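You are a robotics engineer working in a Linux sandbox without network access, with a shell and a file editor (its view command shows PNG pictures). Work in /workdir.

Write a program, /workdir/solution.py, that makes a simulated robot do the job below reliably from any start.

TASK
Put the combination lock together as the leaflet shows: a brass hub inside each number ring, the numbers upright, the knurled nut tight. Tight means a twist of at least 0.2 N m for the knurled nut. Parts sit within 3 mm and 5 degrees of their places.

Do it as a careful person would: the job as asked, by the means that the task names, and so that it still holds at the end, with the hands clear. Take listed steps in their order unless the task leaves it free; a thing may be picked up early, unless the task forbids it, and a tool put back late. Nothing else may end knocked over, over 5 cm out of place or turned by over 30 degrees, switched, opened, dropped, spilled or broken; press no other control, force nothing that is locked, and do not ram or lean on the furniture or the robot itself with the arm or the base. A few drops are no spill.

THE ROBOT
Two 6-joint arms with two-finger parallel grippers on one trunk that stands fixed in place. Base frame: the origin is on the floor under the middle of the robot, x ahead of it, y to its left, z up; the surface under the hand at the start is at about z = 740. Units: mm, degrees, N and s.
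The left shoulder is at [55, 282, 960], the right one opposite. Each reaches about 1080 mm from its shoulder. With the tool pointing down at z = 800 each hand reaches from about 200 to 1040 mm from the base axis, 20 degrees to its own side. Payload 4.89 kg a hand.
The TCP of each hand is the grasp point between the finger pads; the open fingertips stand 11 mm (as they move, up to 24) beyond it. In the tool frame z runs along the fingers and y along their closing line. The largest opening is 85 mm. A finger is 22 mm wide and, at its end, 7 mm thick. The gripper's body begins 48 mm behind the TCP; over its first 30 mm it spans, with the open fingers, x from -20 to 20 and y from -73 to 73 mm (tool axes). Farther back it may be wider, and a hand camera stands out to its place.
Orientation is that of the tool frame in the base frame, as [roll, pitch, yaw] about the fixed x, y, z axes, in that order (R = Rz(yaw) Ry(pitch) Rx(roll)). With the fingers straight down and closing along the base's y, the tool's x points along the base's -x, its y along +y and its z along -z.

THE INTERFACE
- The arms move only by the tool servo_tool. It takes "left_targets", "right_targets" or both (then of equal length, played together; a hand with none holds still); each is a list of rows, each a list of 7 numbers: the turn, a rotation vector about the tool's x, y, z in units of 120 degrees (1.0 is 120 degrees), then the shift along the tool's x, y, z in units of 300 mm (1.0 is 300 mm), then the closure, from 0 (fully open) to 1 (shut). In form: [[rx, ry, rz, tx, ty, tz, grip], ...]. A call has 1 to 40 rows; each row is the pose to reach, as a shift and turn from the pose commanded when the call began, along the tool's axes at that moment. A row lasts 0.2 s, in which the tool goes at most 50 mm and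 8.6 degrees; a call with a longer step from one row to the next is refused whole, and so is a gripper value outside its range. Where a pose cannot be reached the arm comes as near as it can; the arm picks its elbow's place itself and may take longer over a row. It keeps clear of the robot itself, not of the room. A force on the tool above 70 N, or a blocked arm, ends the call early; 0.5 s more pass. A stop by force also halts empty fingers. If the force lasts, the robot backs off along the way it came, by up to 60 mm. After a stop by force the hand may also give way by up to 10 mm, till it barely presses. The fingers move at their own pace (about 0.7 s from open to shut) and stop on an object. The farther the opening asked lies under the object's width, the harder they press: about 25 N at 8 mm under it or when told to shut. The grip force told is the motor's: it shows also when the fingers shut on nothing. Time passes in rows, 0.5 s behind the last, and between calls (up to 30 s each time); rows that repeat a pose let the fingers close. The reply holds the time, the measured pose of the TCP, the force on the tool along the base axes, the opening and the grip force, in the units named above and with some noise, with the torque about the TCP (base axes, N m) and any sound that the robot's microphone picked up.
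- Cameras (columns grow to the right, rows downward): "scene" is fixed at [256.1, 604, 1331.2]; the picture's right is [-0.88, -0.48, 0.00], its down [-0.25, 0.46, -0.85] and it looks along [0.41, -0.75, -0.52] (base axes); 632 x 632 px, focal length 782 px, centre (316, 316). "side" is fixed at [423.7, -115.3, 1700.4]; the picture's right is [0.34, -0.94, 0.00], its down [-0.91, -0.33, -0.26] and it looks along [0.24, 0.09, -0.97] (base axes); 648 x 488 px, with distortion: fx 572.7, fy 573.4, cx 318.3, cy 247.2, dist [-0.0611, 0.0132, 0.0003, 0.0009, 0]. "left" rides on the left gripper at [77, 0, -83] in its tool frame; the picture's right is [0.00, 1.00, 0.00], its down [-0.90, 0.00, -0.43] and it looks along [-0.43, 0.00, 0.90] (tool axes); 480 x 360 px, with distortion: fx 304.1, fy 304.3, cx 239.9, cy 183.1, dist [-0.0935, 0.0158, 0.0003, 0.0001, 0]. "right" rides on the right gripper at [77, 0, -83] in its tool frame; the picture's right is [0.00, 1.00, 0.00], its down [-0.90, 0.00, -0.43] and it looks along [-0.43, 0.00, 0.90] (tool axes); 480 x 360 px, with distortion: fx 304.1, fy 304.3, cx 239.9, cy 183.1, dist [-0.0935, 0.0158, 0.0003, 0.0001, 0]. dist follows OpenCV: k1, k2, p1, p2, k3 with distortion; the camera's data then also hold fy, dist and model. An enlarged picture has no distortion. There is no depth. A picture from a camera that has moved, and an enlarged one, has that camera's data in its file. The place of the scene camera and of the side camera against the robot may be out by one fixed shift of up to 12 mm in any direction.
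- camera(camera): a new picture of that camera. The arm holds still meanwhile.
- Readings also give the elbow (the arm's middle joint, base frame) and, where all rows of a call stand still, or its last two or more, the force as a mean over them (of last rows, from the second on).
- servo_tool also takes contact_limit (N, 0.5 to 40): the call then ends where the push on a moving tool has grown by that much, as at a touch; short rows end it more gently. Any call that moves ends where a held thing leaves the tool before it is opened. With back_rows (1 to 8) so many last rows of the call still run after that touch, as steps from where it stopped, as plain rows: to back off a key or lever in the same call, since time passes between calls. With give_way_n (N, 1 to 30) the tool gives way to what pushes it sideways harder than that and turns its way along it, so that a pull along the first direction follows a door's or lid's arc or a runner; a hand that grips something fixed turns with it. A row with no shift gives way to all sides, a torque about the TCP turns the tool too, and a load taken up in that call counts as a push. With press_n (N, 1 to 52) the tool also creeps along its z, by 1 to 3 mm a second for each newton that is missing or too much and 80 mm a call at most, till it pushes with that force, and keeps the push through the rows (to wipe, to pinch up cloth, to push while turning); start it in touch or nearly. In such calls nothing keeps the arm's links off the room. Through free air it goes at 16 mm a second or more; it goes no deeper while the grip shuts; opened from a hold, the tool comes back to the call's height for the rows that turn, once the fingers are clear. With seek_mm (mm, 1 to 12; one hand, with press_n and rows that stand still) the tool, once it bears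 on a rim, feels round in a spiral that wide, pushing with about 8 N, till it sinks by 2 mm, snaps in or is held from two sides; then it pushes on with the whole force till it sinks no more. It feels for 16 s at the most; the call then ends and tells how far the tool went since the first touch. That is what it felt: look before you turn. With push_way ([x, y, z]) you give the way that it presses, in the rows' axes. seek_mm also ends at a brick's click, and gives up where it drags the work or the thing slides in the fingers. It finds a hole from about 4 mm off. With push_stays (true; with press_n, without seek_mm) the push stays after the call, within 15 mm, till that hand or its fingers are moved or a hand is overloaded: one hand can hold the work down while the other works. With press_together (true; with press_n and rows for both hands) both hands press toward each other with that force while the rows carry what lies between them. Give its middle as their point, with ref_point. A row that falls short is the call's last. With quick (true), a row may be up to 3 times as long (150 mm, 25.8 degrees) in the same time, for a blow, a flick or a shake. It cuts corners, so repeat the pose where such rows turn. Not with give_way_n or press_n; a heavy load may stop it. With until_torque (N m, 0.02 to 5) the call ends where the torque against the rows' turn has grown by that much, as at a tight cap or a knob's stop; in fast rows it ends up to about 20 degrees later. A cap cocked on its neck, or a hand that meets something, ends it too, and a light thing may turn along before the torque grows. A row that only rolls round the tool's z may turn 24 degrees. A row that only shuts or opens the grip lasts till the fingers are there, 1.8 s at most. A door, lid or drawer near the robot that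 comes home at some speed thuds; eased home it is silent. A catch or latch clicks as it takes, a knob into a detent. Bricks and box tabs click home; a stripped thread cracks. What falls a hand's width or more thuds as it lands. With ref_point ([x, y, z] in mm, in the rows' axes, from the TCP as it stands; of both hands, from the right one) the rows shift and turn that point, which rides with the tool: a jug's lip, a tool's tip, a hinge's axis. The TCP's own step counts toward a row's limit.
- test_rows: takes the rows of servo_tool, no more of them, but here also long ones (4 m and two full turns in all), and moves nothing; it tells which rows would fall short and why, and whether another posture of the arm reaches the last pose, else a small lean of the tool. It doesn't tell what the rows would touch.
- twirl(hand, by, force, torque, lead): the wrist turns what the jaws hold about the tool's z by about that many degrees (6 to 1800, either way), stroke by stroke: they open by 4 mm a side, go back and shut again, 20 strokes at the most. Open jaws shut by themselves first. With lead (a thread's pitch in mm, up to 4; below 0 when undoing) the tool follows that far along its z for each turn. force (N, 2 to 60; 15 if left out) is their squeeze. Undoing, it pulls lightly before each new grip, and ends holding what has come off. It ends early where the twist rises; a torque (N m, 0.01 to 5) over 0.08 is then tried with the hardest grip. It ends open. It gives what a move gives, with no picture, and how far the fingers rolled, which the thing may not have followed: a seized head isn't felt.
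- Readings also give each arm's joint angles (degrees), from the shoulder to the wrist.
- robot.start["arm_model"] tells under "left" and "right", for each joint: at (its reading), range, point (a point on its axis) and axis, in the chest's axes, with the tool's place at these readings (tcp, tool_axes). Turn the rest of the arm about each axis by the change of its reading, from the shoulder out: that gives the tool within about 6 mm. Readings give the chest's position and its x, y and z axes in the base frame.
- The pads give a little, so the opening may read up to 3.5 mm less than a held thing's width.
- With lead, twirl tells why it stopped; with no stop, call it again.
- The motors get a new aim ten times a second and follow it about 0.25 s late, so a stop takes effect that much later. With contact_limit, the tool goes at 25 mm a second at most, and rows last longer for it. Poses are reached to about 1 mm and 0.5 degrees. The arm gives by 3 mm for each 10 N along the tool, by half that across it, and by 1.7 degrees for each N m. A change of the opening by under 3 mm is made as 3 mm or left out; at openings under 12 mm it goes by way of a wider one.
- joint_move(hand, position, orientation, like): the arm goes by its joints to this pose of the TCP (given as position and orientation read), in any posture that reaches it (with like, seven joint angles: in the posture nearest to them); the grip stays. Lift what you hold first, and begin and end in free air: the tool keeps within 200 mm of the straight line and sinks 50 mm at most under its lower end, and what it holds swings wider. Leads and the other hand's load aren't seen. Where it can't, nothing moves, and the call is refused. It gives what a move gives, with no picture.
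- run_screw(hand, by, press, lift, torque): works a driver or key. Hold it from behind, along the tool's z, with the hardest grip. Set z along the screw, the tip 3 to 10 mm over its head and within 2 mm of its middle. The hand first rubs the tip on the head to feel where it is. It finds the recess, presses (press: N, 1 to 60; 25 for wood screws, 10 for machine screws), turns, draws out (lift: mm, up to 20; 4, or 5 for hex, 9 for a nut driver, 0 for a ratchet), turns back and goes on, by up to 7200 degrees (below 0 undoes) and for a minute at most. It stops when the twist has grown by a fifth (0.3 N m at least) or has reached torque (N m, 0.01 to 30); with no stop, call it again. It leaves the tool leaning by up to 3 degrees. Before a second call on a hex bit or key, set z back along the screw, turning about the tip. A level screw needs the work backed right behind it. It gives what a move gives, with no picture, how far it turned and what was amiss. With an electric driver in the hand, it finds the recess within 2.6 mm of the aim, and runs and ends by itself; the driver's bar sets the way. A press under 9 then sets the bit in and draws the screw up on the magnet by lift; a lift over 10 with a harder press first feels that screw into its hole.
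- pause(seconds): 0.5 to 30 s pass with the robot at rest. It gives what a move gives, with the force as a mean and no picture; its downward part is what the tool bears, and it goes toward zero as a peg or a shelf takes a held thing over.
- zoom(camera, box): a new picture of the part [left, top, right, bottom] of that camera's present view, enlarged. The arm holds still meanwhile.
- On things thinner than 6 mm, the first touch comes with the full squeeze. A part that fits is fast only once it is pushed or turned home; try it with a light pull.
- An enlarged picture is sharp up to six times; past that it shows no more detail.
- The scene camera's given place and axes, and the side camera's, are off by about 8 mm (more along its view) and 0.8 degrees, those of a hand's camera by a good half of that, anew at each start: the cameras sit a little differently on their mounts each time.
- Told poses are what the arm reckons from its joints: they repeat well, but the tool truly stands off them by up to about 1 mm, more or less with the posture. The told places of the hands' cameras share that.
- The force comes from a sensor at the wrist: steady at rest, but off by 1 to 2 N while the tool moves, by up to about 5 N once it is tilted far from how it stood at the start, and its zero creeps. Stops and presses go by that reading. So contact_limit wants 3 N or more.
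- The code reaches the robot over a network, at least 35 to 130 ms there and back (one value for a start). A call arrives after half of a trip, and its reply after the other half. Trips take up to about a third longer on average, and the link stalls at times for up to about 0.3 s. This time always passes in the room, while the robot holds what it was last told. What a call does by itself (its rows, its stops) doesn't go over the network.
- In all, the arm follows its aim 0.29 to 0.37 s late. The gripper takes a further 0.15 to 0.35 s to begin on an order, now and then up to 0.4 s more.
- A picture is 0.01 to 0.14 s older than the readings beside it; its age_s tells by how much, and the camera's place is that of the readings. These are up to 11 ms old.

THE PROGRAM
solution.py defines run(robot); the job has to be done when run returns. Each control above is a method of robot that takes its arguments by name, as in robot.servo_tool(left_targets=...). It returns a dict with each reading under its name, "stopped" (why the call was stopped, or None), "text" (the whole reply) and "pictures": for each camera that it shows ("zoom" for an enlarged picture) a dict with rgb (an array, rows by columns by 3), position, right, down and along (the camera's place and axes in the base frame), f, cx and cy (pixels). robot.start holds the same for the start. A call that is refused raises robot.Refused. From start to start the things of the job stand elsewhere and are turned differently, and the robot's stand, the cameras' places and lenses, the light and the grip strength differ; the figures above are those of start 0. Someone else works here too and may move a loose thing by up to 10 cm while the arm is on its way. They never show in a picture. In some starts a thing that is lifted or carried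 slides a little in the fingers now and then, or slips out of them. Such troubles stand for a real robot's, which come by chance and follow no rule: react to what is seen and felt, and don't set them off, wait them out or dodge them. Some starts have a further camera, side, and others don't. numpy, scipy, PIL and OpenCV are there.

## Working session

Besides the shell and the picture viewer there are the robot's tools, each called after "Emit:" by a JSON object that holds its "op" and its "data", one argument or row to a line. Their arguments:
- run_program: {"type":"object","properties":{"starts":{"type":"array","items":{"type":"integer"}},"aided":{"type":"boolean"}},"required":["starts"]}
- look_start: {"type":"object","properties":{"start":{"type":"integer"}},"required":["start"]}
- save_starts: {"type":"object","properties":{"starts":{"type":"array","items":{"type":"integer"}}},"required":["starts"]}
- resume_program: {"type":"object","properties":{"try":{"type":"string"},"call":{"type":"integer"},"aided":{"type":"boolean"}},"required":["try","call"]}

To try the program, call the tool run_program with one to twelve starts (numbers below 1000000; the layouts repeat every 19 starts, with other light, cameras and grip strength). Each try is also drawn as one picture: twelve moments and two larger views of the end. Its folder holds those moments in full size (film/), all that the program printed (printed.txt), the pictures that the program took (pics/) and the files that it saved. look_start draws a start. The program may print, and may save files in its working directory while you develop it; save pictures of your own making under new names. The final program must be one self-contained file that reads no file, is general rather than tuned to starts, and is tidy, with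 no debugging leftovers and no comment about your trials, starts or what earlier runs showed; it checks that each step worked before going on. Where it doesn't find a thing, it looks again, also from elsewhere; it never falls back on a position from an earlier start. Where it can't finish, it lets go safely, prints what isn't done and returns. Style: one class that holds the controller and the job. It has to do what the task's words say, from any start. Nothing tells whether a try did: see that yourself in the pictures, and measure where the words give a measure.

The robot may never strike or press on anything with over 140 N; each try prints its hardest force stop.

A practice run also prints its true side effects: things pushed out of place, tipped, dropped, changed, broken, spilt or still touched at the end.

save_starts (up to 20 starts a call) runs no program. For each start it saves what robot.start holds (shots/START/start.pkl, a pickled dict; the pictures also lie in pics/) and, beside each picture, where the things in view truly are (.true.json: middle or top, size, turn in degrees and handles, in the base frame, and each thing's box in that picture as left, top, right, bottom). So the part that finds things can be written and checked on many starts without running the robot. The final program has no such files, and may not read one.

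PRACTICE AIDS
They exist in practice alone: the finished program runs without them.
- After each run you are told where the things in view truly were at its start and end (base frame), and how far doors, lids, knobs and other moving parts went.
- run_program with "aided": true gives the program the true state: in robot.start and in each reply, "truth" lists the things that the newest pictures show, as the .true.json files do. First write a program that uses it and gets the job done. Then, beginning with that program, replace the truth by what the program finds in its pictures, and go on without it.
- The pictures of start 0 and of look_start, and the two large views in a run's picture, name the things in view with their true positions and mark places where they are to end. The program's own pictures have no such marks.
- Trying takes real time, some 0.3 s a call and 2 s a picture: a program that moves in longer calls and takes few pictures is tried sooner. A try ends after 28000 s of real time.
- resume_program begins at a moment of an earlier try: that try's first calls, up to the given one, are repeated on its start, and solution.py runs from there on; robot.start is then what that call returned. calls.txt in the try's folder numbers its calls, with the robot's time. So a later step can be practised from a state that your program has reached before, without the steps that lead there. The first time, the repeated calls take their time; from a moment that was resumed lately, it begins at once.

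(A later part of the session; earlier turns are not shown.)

```bash
cd /workdir; for s in 8 12 13; do echo "######## $s"; awk '/FAULT/{f=1} f' runs/019_start$s/log.txt | grep -E 'FAULT|EXC|SURVEY|plan |CONFIRM|STEP|ID examine|HELD|result' | cut -c1-220 | tail -32; done
```

```text
######## 8
[471|1160s|2124] SURVEY [('washer', 702, 21, 752, 0), ('collar', 457, 50, 747, 0), ('nut', 561, -223, 756, 0)] missing []
[471|1160s|2136] plan washer [701.92  21.41 751.78] right cost 9.8 yaw -10 lean -7 in hand [ 5.59 -0.   22.21] 10.2s
[474|1176s|2163] plan washer [702.08  22.66 749.29] NONE
[474|1176s|2163] EXC RuntimeError('the washer is hemmed in') 
[474|1176s|2163] ==== STEP 8 washer
[474|1176s|2175] plan washer [702.08  22.66 749.29] NONE
[477|1200s|2209] ID examine washer z177 [701.55  22.38 749.28] d [-0.53 -0.28 -0.01] tilt [0.28 0.1 ] score 0.55 1 0s right
[477|1200s|2220] plan washer [701.55  22.38 749.28] NONE
[477|1200s|2220] EXC RuntimeError('no washer was found that can be gripped') 
[477|1200s|2220] ==== STEP 8 washer
[492|1245s|2297] ID examine washer z186 [701.49  21.46 752.08] d [-0.06 -0.95 -0.89] tilt [0.08 0.27] score 0.50 1 0s left
[499|1270s|2348] ID examine hub z191 [554.94 105.29 759.82] d [ 2.61 -1.42 -0.15] tilt [-0.1  89.17] score 0.52 1 0s left
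[502|1281s|2362] CONFIRM hub [554.94 105.29 759.82] False
[505|1286s|2378] ID examine hub z193 [582.76 105.73 760.08] d [-0.02 -1.03  0.1 ] tilt [-0.87 88.74] score 0.40 1 0s left
[512|1314s|2426] ID examine nut z197 [ 561.12 -222.94  756.47] d [ 0.65 -0.8  -0.98] tilt [-0.06 -0.14] score 0.61 1 0s right
[512|1314s|2426] SURVEY [('washer', 701, 21, 752, 0), ('collar', 457, 50, 747, 0), ('nut', 561, -223, 756, 0)] missing []
[512|1314s|2436] plan washer [701.49  21.46 752.08] right cost 9.2 yaw -10 lean -7 in hand [ 5.63 -0.   21.91] 9.4s
[515|1328s|2463] plan washer [702.03  22.53 748.55] NONE
[515|1328s|2463] EXC RuntimeError('the washer is hemmed in') 
[515|1328s|2463] ==== STEP 8 washer
[515|1328s|2475] plan washer [702.03  22.53 748.55] NONE
[518|1353s|2508] ID examine washer z199 [701.47  22.58 749.66] d [-0.56  0.04  1.11] tilt [0.18 0.13] score 0.54 1 0s right
[518|1353s|2520] plan washer [701.47  22.58 749.66] NONE
[518|1353s|2520] EXC RuntimeError('no washer was found that can be gripped') 
[518|1353s|2520] ==== STEP 8 washer
[538|1410s|2614] ID examine hub z212 [555.18 105.44 759.77] d [ 0.59 -0.51 -0.59] tilt [ 0.19 89.69] score 0.51 1 0s left
[541|1421s|2626] CONFIRM hub [555.18 105.44 759.77] False
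[544|1425s|2638] ID examine hub z214 [583.31 105.4  759.79] d [ 0.72 -1.47 -0.15] tilt [ 0.94 88.95] score 0.44 1 0s left
[547|1436s|2651] CONFIRM hub [583.31 105.4  759.79] False
[555|1459s|2690] ID examine nut z219 [ 561.04 -222.95  756.34] d [ 0.47 -0.61 -1.15] tilt [-0.08 -0.11] score 0.60 1 0s right
[555|1459s|2690] SURVEY [('washer', 702, 22, 753, 0), ('collar', 457, 50, 747, 0), ('nut', 561, -223, 756, 0)] missing []
[555|1459s|2699] plan washer [701.51  22.09 752.65] right cost 8.0 yaw -10 lean -7 in hand [ 5.7  -0.   21.35] 8.3s
######## 12
[508|1144s|2079] plan hub [717.59   4.4  757.98] NONE
[508|1144s|2079] EXC RuntimeError('no hub was found that can be gripped') 
[508|1144s|2079] ==== STEP 6 hub
[525|1190s|2169] ID examine hub z244 [716.19   4.41 758.44] d [0.36 0.09 0.04] tilt [-42.51  47.48] score 0.64 1 0s left
[528|1200s|2180] CONFIRM hub [716.19   4.41 758.44] True
[539|1222s|2229] SURVEY [('ring', 780, 109, 751, 19), ('hub', 716, 4, 758, 89), ('washer', 568, 55, 759, 0), ('collar', 497, -229, 746, 0), ('nut', 455, -89, 749, 0)] missing []
[539|1222s|2229] plan hub [716.19   4.41 758.44] NONE
[541|1228s|2241] ID examine hub z253 [717.68   4.51 757.98] d [ 1.49  0.11 -0.46] tilt [ 42.57 -47.43] score 0.64 1 0s right
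[544|1238s|2254] CONFIRM hub [717.68   4.51 757.98] True
[544|1238s|2254] plan hub [717.68   4.51 757.98] NONE
[544|1238s|2254] EXC RuntimeError('no hub was found that can be gripped') 
[544|1238s|2254] ==== STEP 6 hub
[561|1282s|2347] ID examine hub z264 [716.22   4.48 758.44] d [0.32 0.13 0.05] tilt [ 42.48 -47.52] score 0.64 1 0s left
[564|1292s|2360] CONFIRM hub [716.22   4.48 758.44] True
[575|1314s|2410] SURVEY [('ring', 780, 109, 751, 19), ('hub', 716, 4, 758, 90), ('washer', 568, 55, 759, 0), ('collar', 497, -229, 746, 0), ('nut', 454, -89, 749, 0)] missing []
[575|1314s|2411] plan hub [716.22   4.48 758.44] NONE
[577|1320s|2422] ID examine hub z273 [717.7    4.3  757.97] d [ 1.49 -0.18 -0.47] tilt [-42.54  47.45] score 0.64 1 0s right
[580|1331s|2435] CONFIRM hub [717.7    4.3  757.97] True
[580|1331s|2436] plan hub [717.7    4.3  757.97] NONE
[580|1331s|2436] EXC RuntimeError('no hub was found that can be gripped') 
[580|1331s|2436] ==== STEP 6 hub
[597|1375s|2522] ID examine hub z284 [716.06   4.46 758.44] d [0.35 0.15 0.05] tilt [ 42.54 -47.46] score 0.66 1 0s left
[600|1385s|2531] CONFIRM hub [716.06   4.46 758.44] True
[611|1407s|2576] SURVEY [('ring', 779, 109, 751, 19), ('hub', 716, 4, 758, 90), ('washer', 568, 55, 761, 0), ('collar', 497, -229, 746, 0), ('nut', 454, -89, 749, 0)] missing []
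[611|1407s|2576] plan hub [716.06   4.46 758.44] NONE
[613|1413s|2589] ID examine hub z293 [717.67   4.29 757.98] d [ 1.61 -0.17 -0.47] tilt [ 42.55 -47.45] score 0.64 1 0s right
[616|1423s|2601] CONFIRM hub [717.67   4.29 757.98] True
[616|1423s|2601] plan hub [717.67   4.29 757.98] NONE
[616|1423s|2601] EXC RuntimeError('no hub was found that can be gripped') 
[616|1423s|2601] ==== STEP 6 hub
[633|1467s|2681] ID examine hub z304 [716.07   4.28 758.44] d [ 0.33 -0.09  0.04] tilt [-42.49  47.51] score 0.64 1 0s left
[636|1477s|2691] CONFIRM hub [716.07   4.28 758.44] True
######## 13
[277|576s|1014] ID examine nut z97 [605.92  -1.19 788.69] d [ 4.35  2.85 14.8 ] tilt [-0.02 72.99] score 0.39 1 0s left
[279|585s|1032] ID examine nut z98 [570.04  30.74 787.9 ] d [ 2.59  0.9  14.02] tilt [72.8  -0.15] score 0.35 1 0s left
[281|594s|1047] ID examine collar z99 [562.33  41.93 767.96] d [ -5.01 -21.92  -5.93] tilt [77.96 -0.3 ] score 0.47 1 0s left
[284|604s|1059] CONFIRM collar [562.33  41.93 767.96] False
[286|607s|1071] ID examine collar z101 [562.     9.46 767.92] d [-5.58 13.62 -5.97] tilt [78.87  0.26] score 0.43 1 0s left
[289|617s|1081] CONFIRM collar [562.     9.46 767.92] False
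[350|868s|1567] ID examine hub z145 [506.71 105.7  760.19] d [ 2.88 -2.02 -3.61] tilt [  2.08 -85.95] score 0.35 1 0s left
[356|882s|1591] SURVEY [('collar', 539, 225, 756, 0), ('nut', 536, -38, 757, 0)] missing ['washer']
[356|882s|1591] EXC RuntimeError('no washer was found that can be gripped') 
[356|882s|1591] ==== STEP 8 washer
[377|943s|1699] ID examine hub z162 [506.68 105.2  760.6 ] d [ 0.08 -0.47  0.66] tilt [  0.79 -86.99] score 0.42 1 0s left
[380|955s|1710] CONFIRM hub [506.68 105.2  760.6 ] False
[384|963s|1721] ID examine nut z164 [536.1  -37.12 756.86] d [-0.29 -0.19 -2.29] tilt [-0.12 -0.02] score 0.60 1 0s right
[398|1000s|1794] ID examine hub z172 [506.6  105.41 760.49] d [-5.34  2.91 -7.4 ] tilt [  0.99 -86.4 ] score 0.41 1 0s left
[400|1008s|1808] ID examine hub z173 [525.75 105.25 761.36] d [ 2.83  2.92 -6.5 ] tilt [  1.1  -86.47] score 0.37 1 0s left
[408|1045s|1860] ID examine nut z176 [630.14  -2.81 796.1 ] d [-5.43  1.1  22.21] tilt [88.92 -0.68] score 0.36 1 0s left
[411|1058s|1877] ID examine nut z177 [603.97  61.4  788.86] d [ 2.63 -2.57 14.97] tilt [ -0.07 -69.95] score 0.35 1 0s left
[414|1072s|1894] ID examine nut z178 [605.81  -0.36 789.15] d [ 4.24  3.67 15.26] tilt [-0.27 70.16] score 0.38 1 0s left
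[418|1091s|1922] ID examine nut z180 [566.6   56.01 806.74] d [-0.74 -7.83 32.85] tilt [77.83 -0.07] score 0.64 1 0s left
[420|1100s|1929] CONFIRM nut [566.6   56.01 806.74] False
[422|1102s|1938] ID examine collar z182 [561.97   9.92 768.66] d [-5.61 14.08 -5.22] tilt [79.13  0.28] score 0.38 1 0s left
[463|1286s|2292] ID examine hub z212 [506.98 105.05 759.46] d [ 1.19 -0.01 -7.18] tilt [  0.04 -89.24] score 0.56 1 0s left
[466|1297s|2305] CONFIRM hub [506.98 105.05 759.46] False
[486|1358s|2425] ID examine hub z225 [506.4  105.26 761.34] d [ -1.62  -9.18 -20.83] tilt [-0.15 88.7 ] score 0.49 1 0s left
[489|1370s|2435] CONFIRM hub [506.4  105.26 761.34] False
[492|1375s|2446] ID examine hub z227 [531.35 105.63 759.5 ] d [  0.17  -5.07 -11.12] tilt [  0.56 -88.68] score 0.38 1 0s left
[499|1395s|2483] SURVEY [('collar', 539, 224, 756, 0), ('nut', 536, -37, 757, 0)] missing ['washer']
[499|1395s|2483] EXC RuntimeError('no washer was found that can be gripped') 
[499|1395s|2483] ==== STEP 8 washer
[520|1456s|2590] ID examine hub z245 [507.03 104.99 759.41] d [ 2.74 -1.16 -0.25] tilt [  0.02 -89.77] score 0.51 1 0s left
[523|1468s|2600] CONFIRM hub [507.03 104.99 759.41] False
[527|1476s|2610] ID examine nut z247 [535.95 -37.2  756.6 ] d [-0.4  -0.17 -2.39] tilt [-0.04  0.01] score 0.59 1 0s right
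```

```bash
cd /workdir; for s in 3 9; do echo "######## $s"; awk '/FAULT/{f=1} f' runs/019_start$s/log.txt | grep -E 'FAULT|EXC|SURVEY|plan |CONFIRM|STEP|ID examine|HELD|result|twirl|relook' | cut -c1-200 | tail -50; done
```

```text
######## 3
[264|432s|832] FAULT beside nut
[266|437s|839] EXC RuntimeError('injected') 
[266|437s|839] ==== STEP 10 nut
[273|451s|873] ID examine nut z88 [659.08 102.78 757.73] d [-0.37 -0.7  -0.86] tilt [-0.17  0.01] score 0.55 1 0s left
[273|451s|873] SURVEY [('nut', 659, 103, 758, 0)] missing []
[273|451s|873] plan nut [659.08 102.78 757.73] left cost 2.8 yaw -20 lean -7 in hand [-0.09  0.   19.16] 0.5s
[276|461s|886] locate relook nut z89 [659.19 102.7  756.34] d [ 0.11 -0.08 -1.4 ] tilt [0.11 0.04] score 0.65 8 0.4s 
[276|461s|886] plan nut [659.19 102.7  756.34] left cost 3.6 yaw -20 lean -7 in hand [-0.27  0.   20.55] 0.7s
[283|472s|909] HELD nut True [-0.14 -0.   20.01] -> [-0.6   0.   20.27] lean -7.4 -> -7.7 roll 0.0 below -2.6 gap 28.1
[287|476s|920] HELD nut True [-0.6   0.   20.27] -> [-0.23  0.   19.97] lean -7.7 -> -7.3 roll -0.1 below -2.3 gap 28.1
[296|553s|1255]    twirl left [599.6, 131.4, 885.0] [179.8, 0.4, 9.9] F [0.3, -0.4, 0.2] M [0.08, 0.04, -0.01] gap 41.5 ['fingers rolled: 1070.0', 'strokes: 7'] None
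[306|609s|1442]    twirl left [600.6, 129.9, 889.5] [-179.9, 0.2, -40.2] F [0.3, -0.5, -0.4] M [0.09, 0.08, 0.0] gap 28.1 ['fingers rolled: -500.0', 'strokes: 4', 'stopped: it has come off its thread 
[306|609s|1442] EXC RuntimeError('the nut only spun round and was taken off again') 
[306|609s|1442] ==== STEP 10 nut
[315|627s|1482] ID examine nut z95 [580.46  29.9  757.91] d [-10.54  -0.06   2.89] tilt [0.01 0.04] score 0.54 1 0s left
[315|627s|1482] result False
[315|627s|1482] ==== STEP 10 nut
[315|627s|1484] plan nut [580.46  29.9  757.91] left cost 48.8 yaw -0 lean -45 in hand [-3.99  0.   20.45] 1.1s
[318|639s|1498] locate relook nut z96 [573.99  37.45 757.07] d [-6.47  7.55 -0.84] tilt [-6.32 -8.42] score 0.01 8 0.3s REJ
[322|646s|1509] locate relook nut z97 [575.38  38.51 757.57] d [-5.07  8.61 -0.34] tilt [-6.22  7.76] score 0.00 8 0.1s REJ
[327|655s|1520] locate relook nut z98 [588.36  24.05 765.12] d [ 7.9  -5.85  7.21] tilt [ 8.99 -4.36] score 0.00 8 0.1s REJ
[327|655s|1520] EXC RuntimeError('the nut is no longer where it was') 
[327|655s|1520] ==== STEP 10 nut
[336|677s|1570] ID examine hub z103 [505.9  204.71 758.54] d [ 0.25 -0.5  -0.57] tilt [-0.1  89.78] score 0.55 1 0s left
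[339|688s|1582] CONFIRM hub [505.9  204.71 758.54] False
[342|693s|1596] ID examine hub z105 [534.08 204.85 758.6 ] d [  8.21  -3.99 -19.49] tilt [-0.13 89.16] score 0.49 1 0s left
[345|704s|1609] CONFIRM hub [534.08 204.85 758.6 ] False
[352|725s|1656] ID examine nut z110 [526.19  21.84 757.67] d [ 0.74  0.25 -1.19] tilt [0.06 0.09] score 0.52 1 0s left
[352|725s|1656] SURVEY [('nut', 526, 22, 758, 0)] missing []
[352|725s|1656] plan nut [526.19  21.84 757.67] left cost 0.0 yaw -0 lean -0 in hand [ 0.    0.   18.47] 0.2s
[355|735s|1668] locate relook nut z111 [526.54  22.13 756.52] d [ 0.35  0.29 -1.15] tilt [0.08 0.07] score 0.63 8 0.4s 
[355|735s|1668] plan nut [526.54  22.13 756.52] left cost 0.0 yaw -0 lean -0 in hand [ 0.    0.   18.47] 0.2s
[362|745s|1686] HELD nut True [ 0.2  -0.   18.38] -> [ 0.16  0.   18.58] lean 0.2 -> 0.1 roll -0.0 below -2.1 gap 28.1
[366|749s|1696] HELD nut True [ 0.16  0.   18.58] -> [ 0.23  0.   18.39] lean 0.1 -> 0.4 roll -0.1 below -1.9 gap 28.1
[367|817s|1955]    twirl left [600.4, 130.5, 889.2] [179.7, 0.7, 10.9] F [0.8, -0.4, 0.2] M [0.08, 0.1, 0.0] gap 42.0 ['fingers rolled: 1070.0', 'strokes: 7'] None
[368|861s|2084]    twirl left [599.6, 131.5, 894.1] [-180.0, -0.1, -169.0] F [0.5, -0.4, -0.2] M [0.08, 0.07, 0.01] gap 0.0 ['fingers rolled: 360.0', 'strokes: 3', 'stopped: the grip shut on nothing']
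[372|865s|2094] result False
[372|865s|2094] ==== STEP 10 nut
[379|940s|2460]    twirl left [599.9, 130.0, 884.5] [-179.6, 0.2, 10.5] F [0.8, -0.5, -0.1] M [0.07, 0.11, 0.0] gap 41.3 ['fingers rolled: 1070.0', 'strokes: 7'] None
[389|1026s|2829]    twirl left [600.4, 130.1, 891.8] [179.8, 0.5, -40.4] F [0.7, -0.1, 0.0] M [0.03, 0.09, 0.0] gap 25.9 ['fingers rolled: -860.0', 'strokes: 6', 'stopped: it has come off its thread a
[389|1026s|2829] EXC RuntimeError('the nut only spun round and was taken off again') 
[389|1026s|2829] ==== STEP 10 nut
######## 9
[263|444s|819] locate relook nut z85 [516.32  -4.05 756.39] d [-1.72 -0.6  -0.81] tilt [-0.19 -0.02] score 0.71 8 0.4s 
[263|444s|821] plan nut [516.32  -4.05 756.39] left cost 49.8 yaw -0 lean 45 in hand [ 6.33  0.   20.79] 1.7s
[276|474s|873] ID examine nut z86 [530.39 -39.77 761.93] d [1.18 0.45 6.53] tilt [89.93 -0.04] score 0.55 1 0s right
[279|484s|883] CONFIRM nut [530.39 -39.77 761.93] True
[279|484s|883] result False
[279|484s|883] ==== STEP 10 nut
[279|484s|883] plan nut [530.39 -39.77 761.93] right cost 18.0 yaw -0 lean 45 in hand [ 0.07 -0.   18.54] 0.0s
[283|490s|891] locate relook nut z88 [530.52 -39.53 761.83] d [ 0.12  0.24 -0.1 ] tilt [-89.7    0.07] score 0.61 8 0.4s 
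[283|490s|891] plan nut [530.52 -39.53 761.83] right cost 17.9 yaw -0 lean 45 in hand [ 0.14  0.   18.61] 0.0s
[295|514s|931] ID examine nut z89 [530.16 -40.   757.01] d [0.95 0.22 2.09] tilt [-0.15  0.  ] score 0.61 1 0s right
[295|514s|931] result False
[295|514s|931] ==== STEP 10 nut
[295|514s|931] plan nut [530.16 -40.   757.01] right cost 0.0 yaw -0 lean -0 in hand [ 0.    0.   18.47] 0.2s
[298|518s|937] locate relook nut z90 [530.92 -39.94 756.15] d [ 0.76  0.05 -0.85] tilt [0.06 0.03] score 0.64 8 0.4s 
[298|518s|937] plan nut [530.92 -39.94 756.15] right cost 0.0 yaw -0 lean -0 in hand [ 0.    0.   18.47] 0.2s
[305|529s|956] HELD nut True [ 0.71  0.   18.25] -> [ 0.72  0.   18.14] lean 0.2 -> 0.1 roll -0.2 below -1.6 gap 25.6
[309|532s|965] HELD nut True [ 0.72  0.   18.14] -> [ 1.19  0.   18.07] lean 0.1 -> 0.3 roll -0.2 below -1.6 gap 25.6
[310|600s|1250]    twirl right [600.5, 80.9, 890.0] [179.7, 0.5, 60.3] F [-0.1, -0.6, 0.0] M [0.11, -0.02, 0.01] gap 39.2 ['fingers rolled: 1020.0', 'strokes: 7'] None
[311|664s|1536]    twirl right [600.3, 81.0, 891.5] [-180.0, 0.6, 60.7] F [-0.1, -1.0, 0.4] M [0.15, -0.02, 0.0] gap 39.2 ['fingers rolled: 900.0', 'strokes: 6'] None
[312|696s|1673]    twirl right [599.5, 81.5, 895.3] [-179.7, -0.8, -119.5] F [0.0, -0.6, 0.6] M [0.09, -0.02, 0.0] gap 0.0 ['fingers rolled: 180.0', 'strokes: 2', 'stopped: the grip shut on nothing'] 
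[316|701s|1688] result False
[316|701s|1688] ==== STEP 10 nut
[323|776s|1960]    twirl right [599.7, 80.8, 885.7] [179.7, 0.3, 59.8] F [-0.8, -0.5, 0.0] M [0.08, -0.11, 0.0] gap 41.6 ['fingers rolled: 1020.0', 'strokes: 7'] None
[332|846s|2232]    twirl right [600.0, 80.4, 890.7] [179.8, 0.5, 0.1] F [-0.6, -0.9, -0.8] M [0.13, -0.09, -0.01] gap 27.6 ['fingers rolled: -720.0', 'strokes: 5', 'stopped: it has come off its thread
[332|846s|2232] EXC RuntimeError('the nut only spun round and was taken off again') 
[332|846s|2232] ==== STEP 10 nut
[342|867s|2270] ID examine nut z97 [558.45 -40.36 756.99] d [-12.57  -0.54   2.07] tilt [-0.16  0.07] score 0.62 1 0s right
[342|867s|2270] result False
[342|867s|2270] ==== STEP 10 nut
[342|867s|2271] plan nut [558.45 -40.36 756.99] right cost 49.2 yaw -0 lean -45 in hand [-4.56  0.   21.03] 1.3s
[345|874s|2281] locate relook nut z98 [558.88 -40.16 756.38] d [ 0.42  0.2  -0.61] tilt [-0.24 -0.01] score 0.75 8 0.4s 
[345|874s|2282] plan nut [558.88 -40.16 756.38] right cost 49.4 yaw -0 lean -45 in hand [-6.    0.   20.46] 1.5s
[357|898s|2327] ID examine nut z99 [572.05 -35.82 761.92] d [1.03 4.01 7.  ] tilt [89.87  0.13] score 0.57 1 0s right
[360|908s|2337] CONFIRM nut [572.05 -35.82 761.92] True
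[360|908s|2337] result False
[360|908s|2337] ==== STEP 10 nut
[360|908s|2338] plan nut [572.05 -35.82 761.92] right cost 18.0 yaw 0 lean -45 in hand [-0.08 -0.   18.54] 0.0s
[364|914s|2347] locate relook nut z101 [570.71 -30.43 762.34] d [-1.34  5.39  0.42] tilt [82.86 -0.36] score 0.28 8 0.3s REJ
[368|922s|2356] locate relook nut z102 [572.66 -35.79 762.7 ] d [0.62 0.03 0.78] tilt [89.82  0.01] score 0.57 8 0.4s 
[368|922s|2356] plan nut [572.66 -35.79 762.7 ] right cost 17.9 yaw 0 lean -45 in hand [-0.    0.   18.47] 0.0s
[383|952s|2409] ID examine nut z103 [591.92 -40.21 756.87] d [ 0.9  -0.35  1.95] tilt [-0.18  0.05] score 0.58 1 0s right
[383|952s|2409] result False
[383|952s|2409] ==== STEP 10 nut
[383|952s|2409] plan nut [591.92 -40.21 756.87] right cost 0.0 yaw -0 lean -0 in hand [ 0.    0.   18.47] 0.2s
[386|962s|2419] locate relook nut z104 [592.21 -39.95 755.96] d [ 0.28  0.26 -0.91] tilt [0.07 0.04] score 0.67 8 0.4s 
[386|962s|2419] plan nut [592.21 -39.95 755.96] right cost 0.0 yaw -0 lean -0 in hand [ 0.    0.   18.47] 0.2s
[393|972s|2434] HELD nut True [ 0.09 -0.   18.64] -> [-0.09  0.   18.57] lean 0.4 -> 0.2 roll -0.1 below -2.1 gap 26.0
[397|976s|2444] HELD nut True [-0.09  0.   18.57] -> [ 0.18  0.   18.29] lean 0.2 -> 0.4 roll -0.1 below -1.8 gap 26.0
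[398|1046s|2645]    twirl right [600.3, 80.6, 888.5] [-179.9, 0.0, 60.4] F [-0.7, -0.9, 0.6] M [0.13, -0.11, -0.01] gap 39.2 ['fingers rolled: 1020.0', 'strokes: 7'] None
[399|1112s|2876]    twirl right [601.0, 80.2, 885.0] [179.9, 0.6, 60.6] F [-0.8, -0.7, 0.3] M [0.1, -0.1, 0.0] gap 39.2 ['fingers rolled: 900.0', 'strokes: 6'] None
```

```bash
cd /workdir; cp dev/main.py dev/main_v4.py; cp dev/main.py solution.py; python -c "import solution; print('ok')"; rm -rf __pycache__
```

```text
ok
```

Emit:
{"op": "run_program", "data": {
  "starts": [19,20,22,23,24,25,27,28,30,31]
}}

```text
start 19: the program ran to its end; ended at 644 s after 287 calls; force stops 0; side effects: none; picture: runs/020_start19/film.png
truly, at the start (base frame, mm): brass hub middle [805.0, -19.0, 745.0], turned -74.0 degrees; number ring middle [645.0, 185.0, 754.0], turned -41.0 degrees; brass hub middle [702.0, -71.0, 754.0], turned -19.0 degrees; number ring middle [685.0, 79.0, 754.0], turned -57.0 degrees; brass hub middle [808.0, 51.0, 745.0], turned -92.0 degrees; number ring middle [794.0, -137.0, 745.0], turned 99.0 degrees; brass hub middle [712.0, -157.0, 754.0], turned -31.0 degrees; number ring middle [782.0, 167.0, 751.0], turned 147.0 degrees; thrust washer middle [570.0, 55.0, 759.0], turned -90.0 degrees; end collar middle [558.0, 151.0, 755.0], turned -2.0 degrees; knurled nut middle [448.0, -92.0, 747.0], turned -149.0 degrees; yellow t-shirt middle [723.0, -471.0, 772.0], its own corners (two of the hem, then the upper outer ends) [[644.0, -475.0, 741.0], [716.0, -467.0, 741.0], [772.0, -569.0, 741.0], [668.0, -394.0, 741.0]], the middle of its top edge [807.0, -493.0, 745.0], 20% lying open; lock barrel middle [665.0, -20.0, 808.0], turned -90.0 degrees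; scrap tray middle [730.0, -710.0, 752.0], turned -90.0 degrees; lock board middle [650.0, -20.0, 757.0], turned -90.0 degrees; new gear middle [590.0, -750.0, 767.0], turned -90.0 degrees
truly, at the end (base frame, mm): brass hub middle [650.0, -20.0, 815.0], turned -67.0 degrees; number ring middle [650.0, -20.0, 815.0], turned -41.0 degrees; brass hub middle [650.0, -20.0, 837.0], turned -12.0 degrees; number ring middle [651.0, -20.0, 804.0], turned -58.0 degrees; brass hub middle [650.0, -20.0, 804.0], turned -93.0 degrees; number ring middle [650.0, -20.0, 826.0], turned 99.0 degrees; brass hub middle [650.0, -20.0, 826.0], turned -24.0 degrees; number ring middle [650.0, -20.0, 837.0], turned -158.0 degrees; thrust washer middle [650.0, -20.0, 844.0], turned -91.0 degrees; end collar middle [650.0, -20.0, 851.0], turned -4.0 degrees; knurled nut middle [650.0, -20.0, 864.0], turned 180.0 degrees; yellow t-shirt middle [723.0, -471.0, 772.0], its own corners (two of the hem, then the upper outer ends) [[644.0, -475.0, 741.0], [716.0, -467.0, 741.0], [772.0, -569.0, 741.0], [668.0, -394.0, 741.0]], the middle of its top edge [807.0, -493.0, 745.0], 20% lying open; new gear middle [590.0, -750.0, 767.0], turned -90.0 degrees
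Trouble: the ring is no longer where it was.
The lock is put together and the nut is tight.

start 20: the program ran to its end; ended at 650 s after 281 calls; force stops 0; side effects: none; picture: runs/020_start20/film.png
truly, at the start (base frame, mm): brass hub middle [684.0, 125.0, 754.0], turned -60.0 degrees; number ring middle [568.0, -93.0, 754.0], turned 1.0 degrees; brass hub middle [659.0, -85.0, 754.0], turned 55.0 degrees; number ring middle [749.0, 133.0, 745.0], turned -61.0 degrees; brass hub middle [747.0, 71.0, 745.0], turned -61.0 degrees; number ring middle [646.0, 67.0, 754.0], turned 10.0 degrees; brass hub middle [680.0, 1.0, 754.0], turned -136.0 degrees; number ring middle [737.0, -25.0, 750.0], turned -141.0 degrees; thrust washer middle [520.0, 55.0, 759.0], turned -90.0 degrees; end collar middle [526.0, 206.0, 755.0], turned 147.0 degrees; knurled nut middle [544.0, -164.0, 756.0], turned -45.0 degrees; lock barrel middle [615.0, -20.0, 808.0], turned -90.0 degrees; lock board middle [600.0, -20.0, 757.0], turned -90.0 degrees; yellow t-shirt middle [673.0, -470.0, 772.0], its own corners (two of the hem, then the upper outer ends) [[594.0, -475.0, 741.0], [666.0, -466.0, 741.0], [722.0, -569.0, 741.0], [619.0, -394.0, 741.0]], the middle of its top edge [757.0, -493.0, 745.0], 20% lying open; lock leaflet middle [884.0, -20.0, 873.0], turned -90.0 degrees
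truly, at the end (base frame, mm): brass hub middle [600.0, -20.0, 804.0], turned -71.0 degrees; number ring middle [601.0, -20.0, 826.0], turned -41.0 degrees; brass hub middle [600.0, -20.0, 826.0], turned 54.0 degrees; number ring middle [601.0, -20.0, 815.0], turned -64.0 degrees; brass hub middle [600.0, -20.0, 815.0], turned -71.0 degrees; number ring middle [601.0, -20.0, 804.0], turned 9.0 degrees; brass hub middle [600.0, -20.0, 837.0], turned -128.0 degrees; number ring middle [600.0, -21.0, 837.0], turned -144.0 degrees; thrust washer middle [600.0, -20.0, 844.0], turned -92.0 degrees; end collar middle [600.0, -20.0, 851.0], turned 145.0 degrees; knurled nut middle [600.0, -20.0, 864.0], turned -61.0 degrees; yellow t-shirt middle [673.0, -470.0, 772.0], its own corners (two of the hem, then the upper outer ends) [[594.0, -475.0, 741.0], [666.0, -466.0, 741.0], [722.0, -569.0, 741.0], [619.0, -394.0, 741.0]], the middle of its top edge [757.0, -493.0, 745.0], 20% lying open; new gear middle [540.0, -750.0, 767.0], turned -90.0 degrees
The lock is put together and the nut is tight.

start 22: the program ran to its end; ended at 582 s after 265 calls; force stops 0; side effects: none; picture: runs/020_start22/film.png
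truly, at the start (base frame, mm): brass hub middle [622.0, -56.0, 754.0], turned 106.0 degrees; number ring middle [725.0, -15.0, 753.0], turned 132.0 degrees; brass hub middle [605.0, -96.0, 754.0], turned -61.0 degrees; number ring middle [606.0, 307.0, 754.0], turned -178.0 degrees; brass hub middle [746.0, -75.0, 745.0], turned 81.0 degrees; number ring middle [723.0, 229.0, 754.0], turned 82.0 degrees; brass hub middle [706.0, 112.0, 754.0], turned 142.0 degrees; number ring middle [639.0, 243.0, 754.0], turned 13.0 degrees; thrust washer middle [520.0, 205.0, 759.0], turned -90.0 degrees; end collar middle [525.0, 103.0, 755.0], turned 100.0 degrees; knurled nut middle [434.0, 85.0, 747.0], turned 78.0 degrees; yellow t-shirt middle [673.0, -321.0, 772.0], its own corners (two of the hem, then the upper outer ends) [[594.0, -325.0, 741.0], [666.0, -317.0, 741.0], [722.0, -419.0, 741.0], [618.0, -244.0, 741.0]], the middle of its top edge [757.0, -343.0, 745.0], 20% lying open; lock barrel middle [615.0, 130.0, 808.0], turned -90.0 degrees; lock board middle [600.0, 130.0, 757.0], turned -90.0 degrees
truly, at the end (base frame, mm): brass hub middle [600.0, 130.0, 837.0], turned 111.0 degrees; number ring middle [600.0, 131.0, 826.0], turned 144.0 degrees; brass hub middle [600.0, 130.0, 826.0], turned -83.0 degrees; number ring middle [600.0, 130.0, 815.0], turned -179.0 degrees; brass hub middle [600.0, 130.0, 804.0], turned 78.0 degrees; number ring middle [599.0, 131.0, 837.0], turned 77.0 degrees; brass hub middle [600.0, 130.0, 815.0], turned 131.0 degrees; number ring middle [601.0, 130.0, 804.0], turned 22.0 degrees; thrust washer middle [600.0, 130.0, 844.0], turned -93.0 degrees; end collar middle [600.0, 130.0, 851.0], turned 97.0 degrees; knurled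 nut middle [600.0, 130.0, 864.0], turned 48.0 degrees; new gear middle [540.0, -600.0, 767.0], turned -90.0 degrees; yellow t-shirt middle [673.0, -321.0, 772.0], its own corners (two of the hem, then the upper outer ends) [[594.0, -325.0, 741.0], [666.0, -317.0, 741.0], [722.0, -419.0, 741.0], [618.0, -244.0, 741.0]], the middle of its top edge [757.0, -343.0, 745.0], 20% lying open; scrap tray middle [680.0, -560.0, 752.0], turned -90.0 degrees; cover plate middle [505.0, -787.0, 747.0], turned -90.0 degrees
The lock is put together and the nut is tight.

start 23: the program ran to its end; ended at 577 s after 261 calls; force stops 0; side effects: none; picture: runs/020_start23/film.png
truly, at the start (base frame, mm): brass hub middle [722.0, 196.0, 754.0], turned 143.0 degrees; number ring middle [799.0, 7.0, 754.0], turned 2.0 degrees; brass hub middle [730.0, -34.0, 754.0], turned 96.0 degrees; number ring middle [843.0, 109.0, 745.0], turned -73.0 degrees; brass hub middle [854.0, 316.0, 745.0], turned 13.0 degrees; number ring middle [804.0, 173.0, 754.0], turned 20.0 degrees; brass hub middle [756.0, 64.0, 754.0], turned 84.0 degrees; number ring middle [679.0, 355.0, 754.0], turned 144.0 degrees; thrust washer middle [620.0, 205.0, 759.0], turned -90.0 degrees; end collar middle [616.0, -118.0, 755.0], turned 78.0 degrees; knurled nut middle [515.0, 285.0, 747.0], turned 123.0 degrees; lock barrel middle [715.0, 130.0, 808.0], turned -90.0 degrees; lock board middle [700.0, 130.0, 757.0], turned -90.0 degrees; yellow t-shirt middle [773.0, -321.0, 772.0], its own corners (two of the hem, then the upper outer ends) [[694.0, -325.0, 741.0], [766.0, -317.0, 741.0], [822.0, -419.0, 741.0], [718.0, -244.0, 741.0]], the middle of its top edge [857.0, -343.0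, 745.0], 20% lying open
truly, at the end (base frame, mm): brass hub middle [700.0, 130.0, 837.0], turned -150.0 degrees; number ring middle [700.0, 129.0, 837.0], turned 0.0 degrees; brass hub middle [700.0, 130.0, 815.0], turned 95.0 degrees; number ring middle [700.0, 129.0, 826.0], turned -69.0 degrees; brass hub middle [700.0, 130.0, 804.0], turned 14.0 degrees; number ring middle [701.0, 130.0, 815.0], turned 20.0 degrees; brass hub middle [700.0, 130.0, 826.0], turned 81.0 degrees; number ring middle [701.0, 130.0, 804.0], turned 143.0 degrees; thrust washer middle [700.0, 130.0, 844.0], turned -92.0 degrees; end collar middle [700.0, 130.0, 851.0], turned 75.0 degrees; knurled nut middle [700.0, 130.0, 864.0], turned 88.0 degrees; new gear middle [640.0, -600.0, 767.0], turned -90.0 degrees
The lock is put together and the nut is tight.

start 24: the program ran to its end; ended at 689 s after 298 calls; force stops 0; side effects: none; picture: runs/020_start24/film.png
truly, at the start (base frame, mm): brass hub middle [647.0, 37.0, 754.0], turned 29.0 degrees; number ring middle [705.0, -77.0, 754.0], turned -177.0 degrees; brass hub middle [782.0, -145.0, 745.0], turned -97.0 degrees; number ring middle [746.0, 38.0, 754.0], turned 171.0 degrees; brass hub middle [695.0, 85.0, 754.0], turned 106.0 degrees; number ring middle [625.0, -123.0, 754.0], turned -161.0 degrees; brass hub middle [714.0, -148.0, 754.0], turned -80.0 degrees; number ring middle [695.0, 174.0, 754.0], turned 83.0 degrees; thrust washer middle [570.0, 55.0, 759.0], turned -90.0 degrees; end collar middle [487.0, -84.0, 746.0], turned 103.0 degrees; knurled nut middle [490.0, 135.0, 747.0], turned -101.0 degrees; lock barrel middle [665.0, -20.0, 808.0], turned -90.0 degrees; lock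 board middle [650.0, -20.0, 757.0], turned -90.0 degrees
truly, at the end (base frame, mm): brass hub middle [650.0, -20.0, 837.0], turned -54.0 degrees; number ring middle [649.0, -19.0, 826.0], turned -179.0 degrees; brass hub middle [650.0, -20.0, 826.0], turned -129.0 degrees; number ring middle [650.0, -20.0, 815.0], turned 169.0 degrees; brass hub middle [650.0, -20.0, 804.0], turned 112.0 degrees; number ring middle [650.0, -19.0, 837.0], turned -160.0 degrees; brass hub middle [650.0, -20.0, 815.0], turned -81.0 degrees; number ring middle [650.0, -19.0, 804.0], turned 74.0 degrees; thrust washer middle [650.0, -20.0, 844.0], turned -93.0 degrees; end collar middle [650.0, -20.0, 851.0], turned 100.0 degrees; knurled nut middle [650.0, -20.0, 864.0], turned -130.0 degrees; yellow t-shirt middle [723.0, -471.0, 772.0], its own corners (two of the hem, then the upper outer ends) [[644.0, -475.0, 741.0], [716.0, -467.0, 741.0], [772.0, -569.0, 741.0], [668.0, -394.0, 741.0]], the middle of its top edge [807.0, -493.0, 745.0], 20% lying open; new gear middle [590.0, -750.0, 767.0], turned -90.0 degrees
Trouble: stopped in row 4 (right hand): the held thing left the tool; the commanded pose is now the measured one.
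The lock is put together and the nut is tight.

start 25: the program ran to its end; ended at 675 s after 283 calls; force stops 0; side effects: none; picture: runs/020_start25/film.png
truly, at the start (base frame, mm): brass hub middle [742.0, 100.0, 754.0], turned 65.0 degrees; number ring middle [697.0, 165.0, 754.0], turned 60.0 degrees; brass hub middle [662.0, -145.0, 754.0], turned 86.0 degrees; number ring middle [786.0, 20.0, 754.0], turned 101.0 degrees; brass hub middle [848.0, 140.0, 745.0], turned 132.0 degrees; number ring middle [816.0, 87.0, 754.0], turned 16.0 degrees; brass hub middle [847.0, -13.0, 745.0], turned -150.0 degrees; number ring middle [800.0, 233.0, 754.0], turned -1.0 degrees; thrust washer middle [620.0, 105.0, 759.0], turned -90.0 degrees; end collar middle [610.0, 281.0, 755.0], turned -49.0 degrees; knurled nut middle [496.0, 60.0, 747.0], turned -53.0 degrees; lock barrel middle [715.0, 30.0, 808.0], turned -90.0 degrees; lock board middle [700.0, 30.0, 757.0], turned -90.0 degrees
truly, at the end (base frame, mm): brass hub middle [700.0, 30.0, 804.0], turned 44.0 degrees; number ring middle [700.0, 30.0, 804.0], turned 60.0 degrees; number ring middle [700.0, 30.0, 837.0], turned 78.0 degrees; brass hub middle [700.0, 30.0, 815.0], turned 131.0 degrees; number ring middle [700.0, 30.0, 815.0], turned 15.0 degrees; brass hub middle [700.0, 30.0, 837.0], turned -158.0 degrees; number ring middle [700.0, 30.0, 826.0], turned -3.0 degrees; thrust washer middle [700.0, 30.0, 844.0], turned -92.0 degrees; end collar middle [700.0, 30.0, 851.0], turned -61.0 degrees; knurled nut middle [700.0, 30.0, 864.0], turned -71.0 degrees; new gear middle [640.0, -700.0, 767.0], turned -90.0 degrees; yellow t-shirt middle [773.0, -421.0, 772.0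], its own corners (two of the hem, then the upper outer ends) [[694.0, -425.0, 741.0], [766.0, -417.0, 741.0], [822.0, -519.0, 741.0], [718.0, -344.0, 741.0]], the middle of its top edge [857.0, -443.0, 745.0], 20% lying open
The lock is put together and the nut is tight.

start 27: the program ran to its end; ended at 627 s after 274 calls; force stops 0; side effects: none; picture: runs/020_start27/film.png
truly, at the start (base frame, mm): brass hub middle [723.0, 97.0, 754.0], turned 118.0 degrees; number ring middle [778.0, 199.0, 751.0], turned -22.0 degrees; brass hub middle [803.0, -137.0, 745.0], turned 157.0 degrees; number ring middle [680.0, -55.0, 754.0], turned 88.0 degrees; brass hub middle [702.0, 195.0, 754.0], turned 131.0 degrees; number ring middle [761.0, -43.0, 754.0], turned 49.0 degrees; brass hub middle [639.0, -122.0, 754.0], turned -34.0 degrees; number ring middle [613.0, 205.0, 754.0], turned -149.0 degrees; thrust washer middle [570.0, 105.0, 759.0], turned -90.0 degrees; end collar middle [458.0, 50.0, 746.0], turned -55.0 degrees; knurled nut middle [562.0, -224.0, 756.0], turned -164.0 degrees; lock barrel middle [665.0, 30.0, 808.0], turned -90.0 degrees; lock board middle [650.0, 30.0, 757.0], turned -90.0 degrees; yellow t-shirt middle [723.0, -421.0, 772.0], its own corners (two of the hem, then the upper outer ends) [[644.0, -425.0, 741.0], [716.0, -417.0, 741.0], [772.0, -519.0, 741.0], [668.0, -344.0, 741.0]], the middle of its top edge [807.0, -443.0, 745.0], 20% lying open
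truly, at the end (base frame, mm): brass hub middle [650.0, 30.0, 804.0], turned 111.0 degrees; number ring middle [650.0, 30.0, 837.0], turned -23.0 degrees; brass hub middle [650.0, 30.0, 837.0], turned 156.0 degrees; number ring middle [650.0, 30.0, 826.0], turned 112.0 degrees; brass hub middle [650.0, 30.0, 815.0], turned 129.0 degrees; number ring middle [650.0, 30.0, 815.0], turned 48.0 degrees; brass hub middle [650.0, 30.0, 826.0], turned -34.0 degrees; number ring middle [650.0, 30.0, 804.0], turned -151.0 degrees; thrust washer middle [650.0, 30.0, 844.0], turned -91.0 degrees; end collar middle [649.0, 30.0, 851.0], turned -57.0 degrees; knurled nut middle [650.0, 30.0, 864.0], turned 168.0 degrees; new gear middle [590.0, -700.0, 767.0], turned -90.0 degrees; yellow t-shirt middle [723.0, -421.0, 772.0], its own corners (two of the hem, then the upper outer ends) [[644.0, -425.0, 741.0], [716.0, -417.0, 741.0], [772.0, -519.0, 741.0], [668.0, -344.0, 741.0]], the middle of its top edge [807.0, -443.0, 745.0], 20% lying open
The lock is put together and the nut is tight.

start 28: the program ran to its end; ended at 612 s after 279 calls; force stops 0; side effects: none; picture: runs/020_start28/film.png
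truly, at the start (base frame, mm): brass hub middle [708.0, 15.0, 754.0], turned -72.0 degrees; number ring middle [570.0, -8.0, 754.0], turned 84.0 degrees; brass hub middle [666.0, 25.0, 754.0], turned 64.0 degrees; number ring middle [718.0, 123.0, 754.0], turned -116.0 degrees; brass hub middle [727.0, 183.0, 750.0], turned 114.0 degrees; number ring middle [695.0, 276.0, 754.0], turned 167.0 degrees; brass hub middle [610.0, 218.0, 754.0], turned 58.0 degrees; number ring middle [594.0, 305.0, 754.0], turned 98.0 degrees; thrust washer middle [520.0, 155.0, 759.0], turned -90.0 degrees; end collar middle [374.0, 20.0, 746.0], turned -146.0 degrees; knurled nut middle [517.0, -4.0, 756.0], turned 73.0 degrees; lock barrel middle [615.0, 80.0, 808.0], turned -90.0 degrees; lock board middle [600.0, 80.0, 757.0], turned -90.0 degrees; lock leaflet middle [867.0, 164.0, 873.0], turned -91.0 degrees; yellow t-shirt middle [673.0, -371.0, 772.0], its own corners (two of the hem, then the upper outer ends) [[594.0, -375.0, 741.0], [666.0, -367.0, 741.0], [722.0, -469.0, 741.0], [618.0, -294.0, 741.0]], the middle of its top edge [757.0, -393.0, 745.0], 20% lying open
truly, at the end (base frame, mm): brass hub middle [599.0, 79.0, 826.0], turned -67.0 degrees; number ring middle [598.0, 79.0, 837.0], turned 66.0 degrees; brass hub middle [600.0, 79.0, 815.0], turned 68.0 degrees; number ring middle [599.0, 79.0, 815.0], turned -114.0 degrees; brass hub middle [599.0, 79.0, 837.0], turned 112.0 degrees; number ring middle [599.0, 79.0, 826.0], turned 166.0 degrees; brass hub middle [600.0, 79.0, 804.0], turned 60.0 degrees; number ring middle [600.0, 78.0, 804.0], turned 98.0 degrees; thrust washer middle [599.0, 79.0, 844.0], turned -91.0 degrees; end collar middle [599.0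, 79.0, 851.0], turned -146.0 degrees; knurled nut middle [600.0, 80.0, 864.0], turned 34.0 degrees; new gear middle [540.0, -650.0, 767.0], turned -90.0 degrees; yellow t-shirt middle [673.0, -371.0, 772.0], its own corners (two of the hem, then the upper outer ends) [[594.0, -375.0, 741.0], [666.0, -367.0, 741.0], [722.0, -469.0, 741.0], [618.0, -294.0, 741.0]], the middle of its top edge [757.0, -393.0, 745.0], 20% lying open; scrap tray middle [680.0, -610.0, 752.0], turned -90.0 degrees
The lock is put together and the nut is tight.

start 30: the program ran to its end; ended at 630 s after 269 calls; force stops 0; side effects: none; picture: runs/020_start30/film.png
truly, at the start (base frame, mm): brass hub middle [575.0, 201.0, 754.0], turned 133.0 degrees; number ring middle [740.0, 25.0, 745.0], turned -134.0 degrees; brass hub middle [560.0, -80.0, 754.0], turned 32.0 degrees; number ring middle [711.0, 280.0, 754.0], turned 13.0 degrees; brass hub middle [691.0, -122.0, 754.0], turned -110.0 degrees; number ring middle [750.0, 141.0, 745.0], turned -73.0 degrees; brass hub middle [694.0, 85.0, 754.0], turned 25.0 degrees; number ring middle [589.0, 262.0, 754.0], turned 54.0 degrees; thrust washer middle [520.0, 155.0, 759.0], turned -90.0 degrees; end collar middle [420.0, 80.0, 746.0], turned 50.0 degrees; knurled nut middle [516.0, -157.0, 756.0], turned -156.0 degrees; lock barrel middle [615.0, 80.0, 808.0], turned -90.0 degrees; yellow t-shirt middle [673.0, -371.0, 772.0], its own corners (two of the hem, then the upper outer ends) [[594.0, -375.0, 741.0], [666.0, -367.0, 741.0], [722.0, -469.0, 741.0], [618.0, -294.0, 741.0]], the middle of its top edge [757.0, -393.0, 745.0], 20% lying open; lock board middle [600.0, 80.0, 757.0], turned -90.0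 degrees; lock leaflet middle [884.0, 80.0, 873.0], turned -90.0 degrees
truly, at the end (base frame, mm): brass hub middle [600.0, 80.0, 804.0], turned 132.0 degrees; number ring middle [600.0, 80.0, 837.0], turned -136.0 degrees; brass hub middle [600.0, 80.0, 815.0], turned 30.0 degrees; number ring middle [600.0, 80.0, 826.0], turned 12.0 degrees; brass hub middle [600.0, 80.0, 826.0], turned -113.0 degrees; number ring middle [601.0, 80.0, 815.0], turned -74.0 degrees; brass hub middle [600.0, 80.0, 837.0], turned 44.0 degrees; number ring middle [600.0, 80.0, 804.0], turned 53.0 degrees; thrust washer middle [600.0, 80.0, 844.0], turned -91.0 degrees; end collar middle [600.0, 80.0, 851.0], turned 48.0 degrees; knurled nut middle [600.0, 80.0, 864.0], turned 180.0 degrees; new gear middle [540.0, -650.0, 767.0], turned -90.0 degrees; yellow t-shirt middle [673.0, -371.0, 772.0], its own corners (two of the hem, then the upper outer ends) [[594.0, -375.0, 741.0], [666.0, -367.0, 741.0], [722.0, -469.0, 741.0], [618.0, -294.0, 741.0]], the middle of its top edge [757.0, -393.0, 745.0], 20% lying open; scrap tray middle [680.0, -610.0, 752.0], turned -90.0 degrees
The lock is put together and the nut is tight.

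start 31: the program ran to its end; ended at 681 s after 300 calls; force stops 0; side effects: none; picture: runs/020_start31/film.png
truly, at the start (base frame, mm): brass hub middle [615.0, -69.0, 754.0], turned 1.0 degrees; number ring middle [781.0, 109.0, 751.0], turned -169.0 degrees; brass hub middle [682.0, 91.0, 754.0], turned -7.0 degrees; number ring middle [638.0, 44.0, 754.0], turned -12.0 degrees; brass hub middle [759.0, -126.0, 754.0], turned -51.0 degrees; number ring middle [750.0, -2.0, 754.0], turned 163.0 degrees; brass hub middle [792.0, -55.0, 745.0], turned 42.0 degrees; number ring middle [795.0, 207.0, 745.0], turned 163.0 degrees; thrust washer middle [570.0, 55.0, 759.0], turned -90.0 degrees; end collar middle [496.0, -229.0, 746.0], turned 163.0 degrees; knurled nut middle [455.0, -88.0, 747.0], turned 179.0 degrees; lock barrel middle [665.0, -20.0, 808.0], turned -90.0 degrees; yellow t-shirt middle [723.0, -471.0, 772.0], its own corners (two of the hem, then the upper outer ends) [[644.0, -475.0, 741.0], [716.0, -467.0, 741.0], [772.0, -569.0, 741.0], [668.0, -394.0, 741.0]], the middle of its top edge [807.0, -493.0, 745.0], 20% lying open; lock board middle [650.0, -20.0, 757.0], turned -90.0 degrees; lock leaflet middle [934.0, -20.0, 873.0], turned -90.0 degrees
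truly, at the end (base frame, mm): brass hub middle [650.0, -20.0, 837.0], turned 102.0 degrees; number ring middle [650.0, -21.0, 837.0], turned -171.0 degrees; brass hub middle [650.0, -20.0, 804.0], turned -10.0 degrees; number ring middle [650.0, -21.0, 826.0], turned 58.0 degrees; brass hub middle [650.0, -20.0, 826.0], turned -52.0 degrees; number ring middle [650.0, -20.0, 815.0], turned 172.0 degrees; brass hub middle [650.0, -20.0, 815.0], turned 41.0 degrees; number ring middle [650.0, -20.0, 804.0], turned 156.0 degrees; thrust washer middle [650.0, -20.0, 844.0], turned -91.0 degrees; end collar middle [650.0, -20.0, 851.0], turned 156.0 degrees; knurled nut middle [650.0, -20.0, 864.0], turned 148.0 degrees; yellow t-shirt middle [723.0, -471.0, 772.0], its own corners (two of the hem, then the upper outer ends) [[644.0, -475.0, 741.0], [716.0, -467.0, 741.0], [772.0, -569.0, 741.0], [668.0, -394.0, 741.0]], the middle of its top edge [807.0, -493.0, 745.0], 20% lying open; new gear middle [590.0, -750.0, 767.0], turned -90.0 degrees
The lock is put together and the nut is tight.
```

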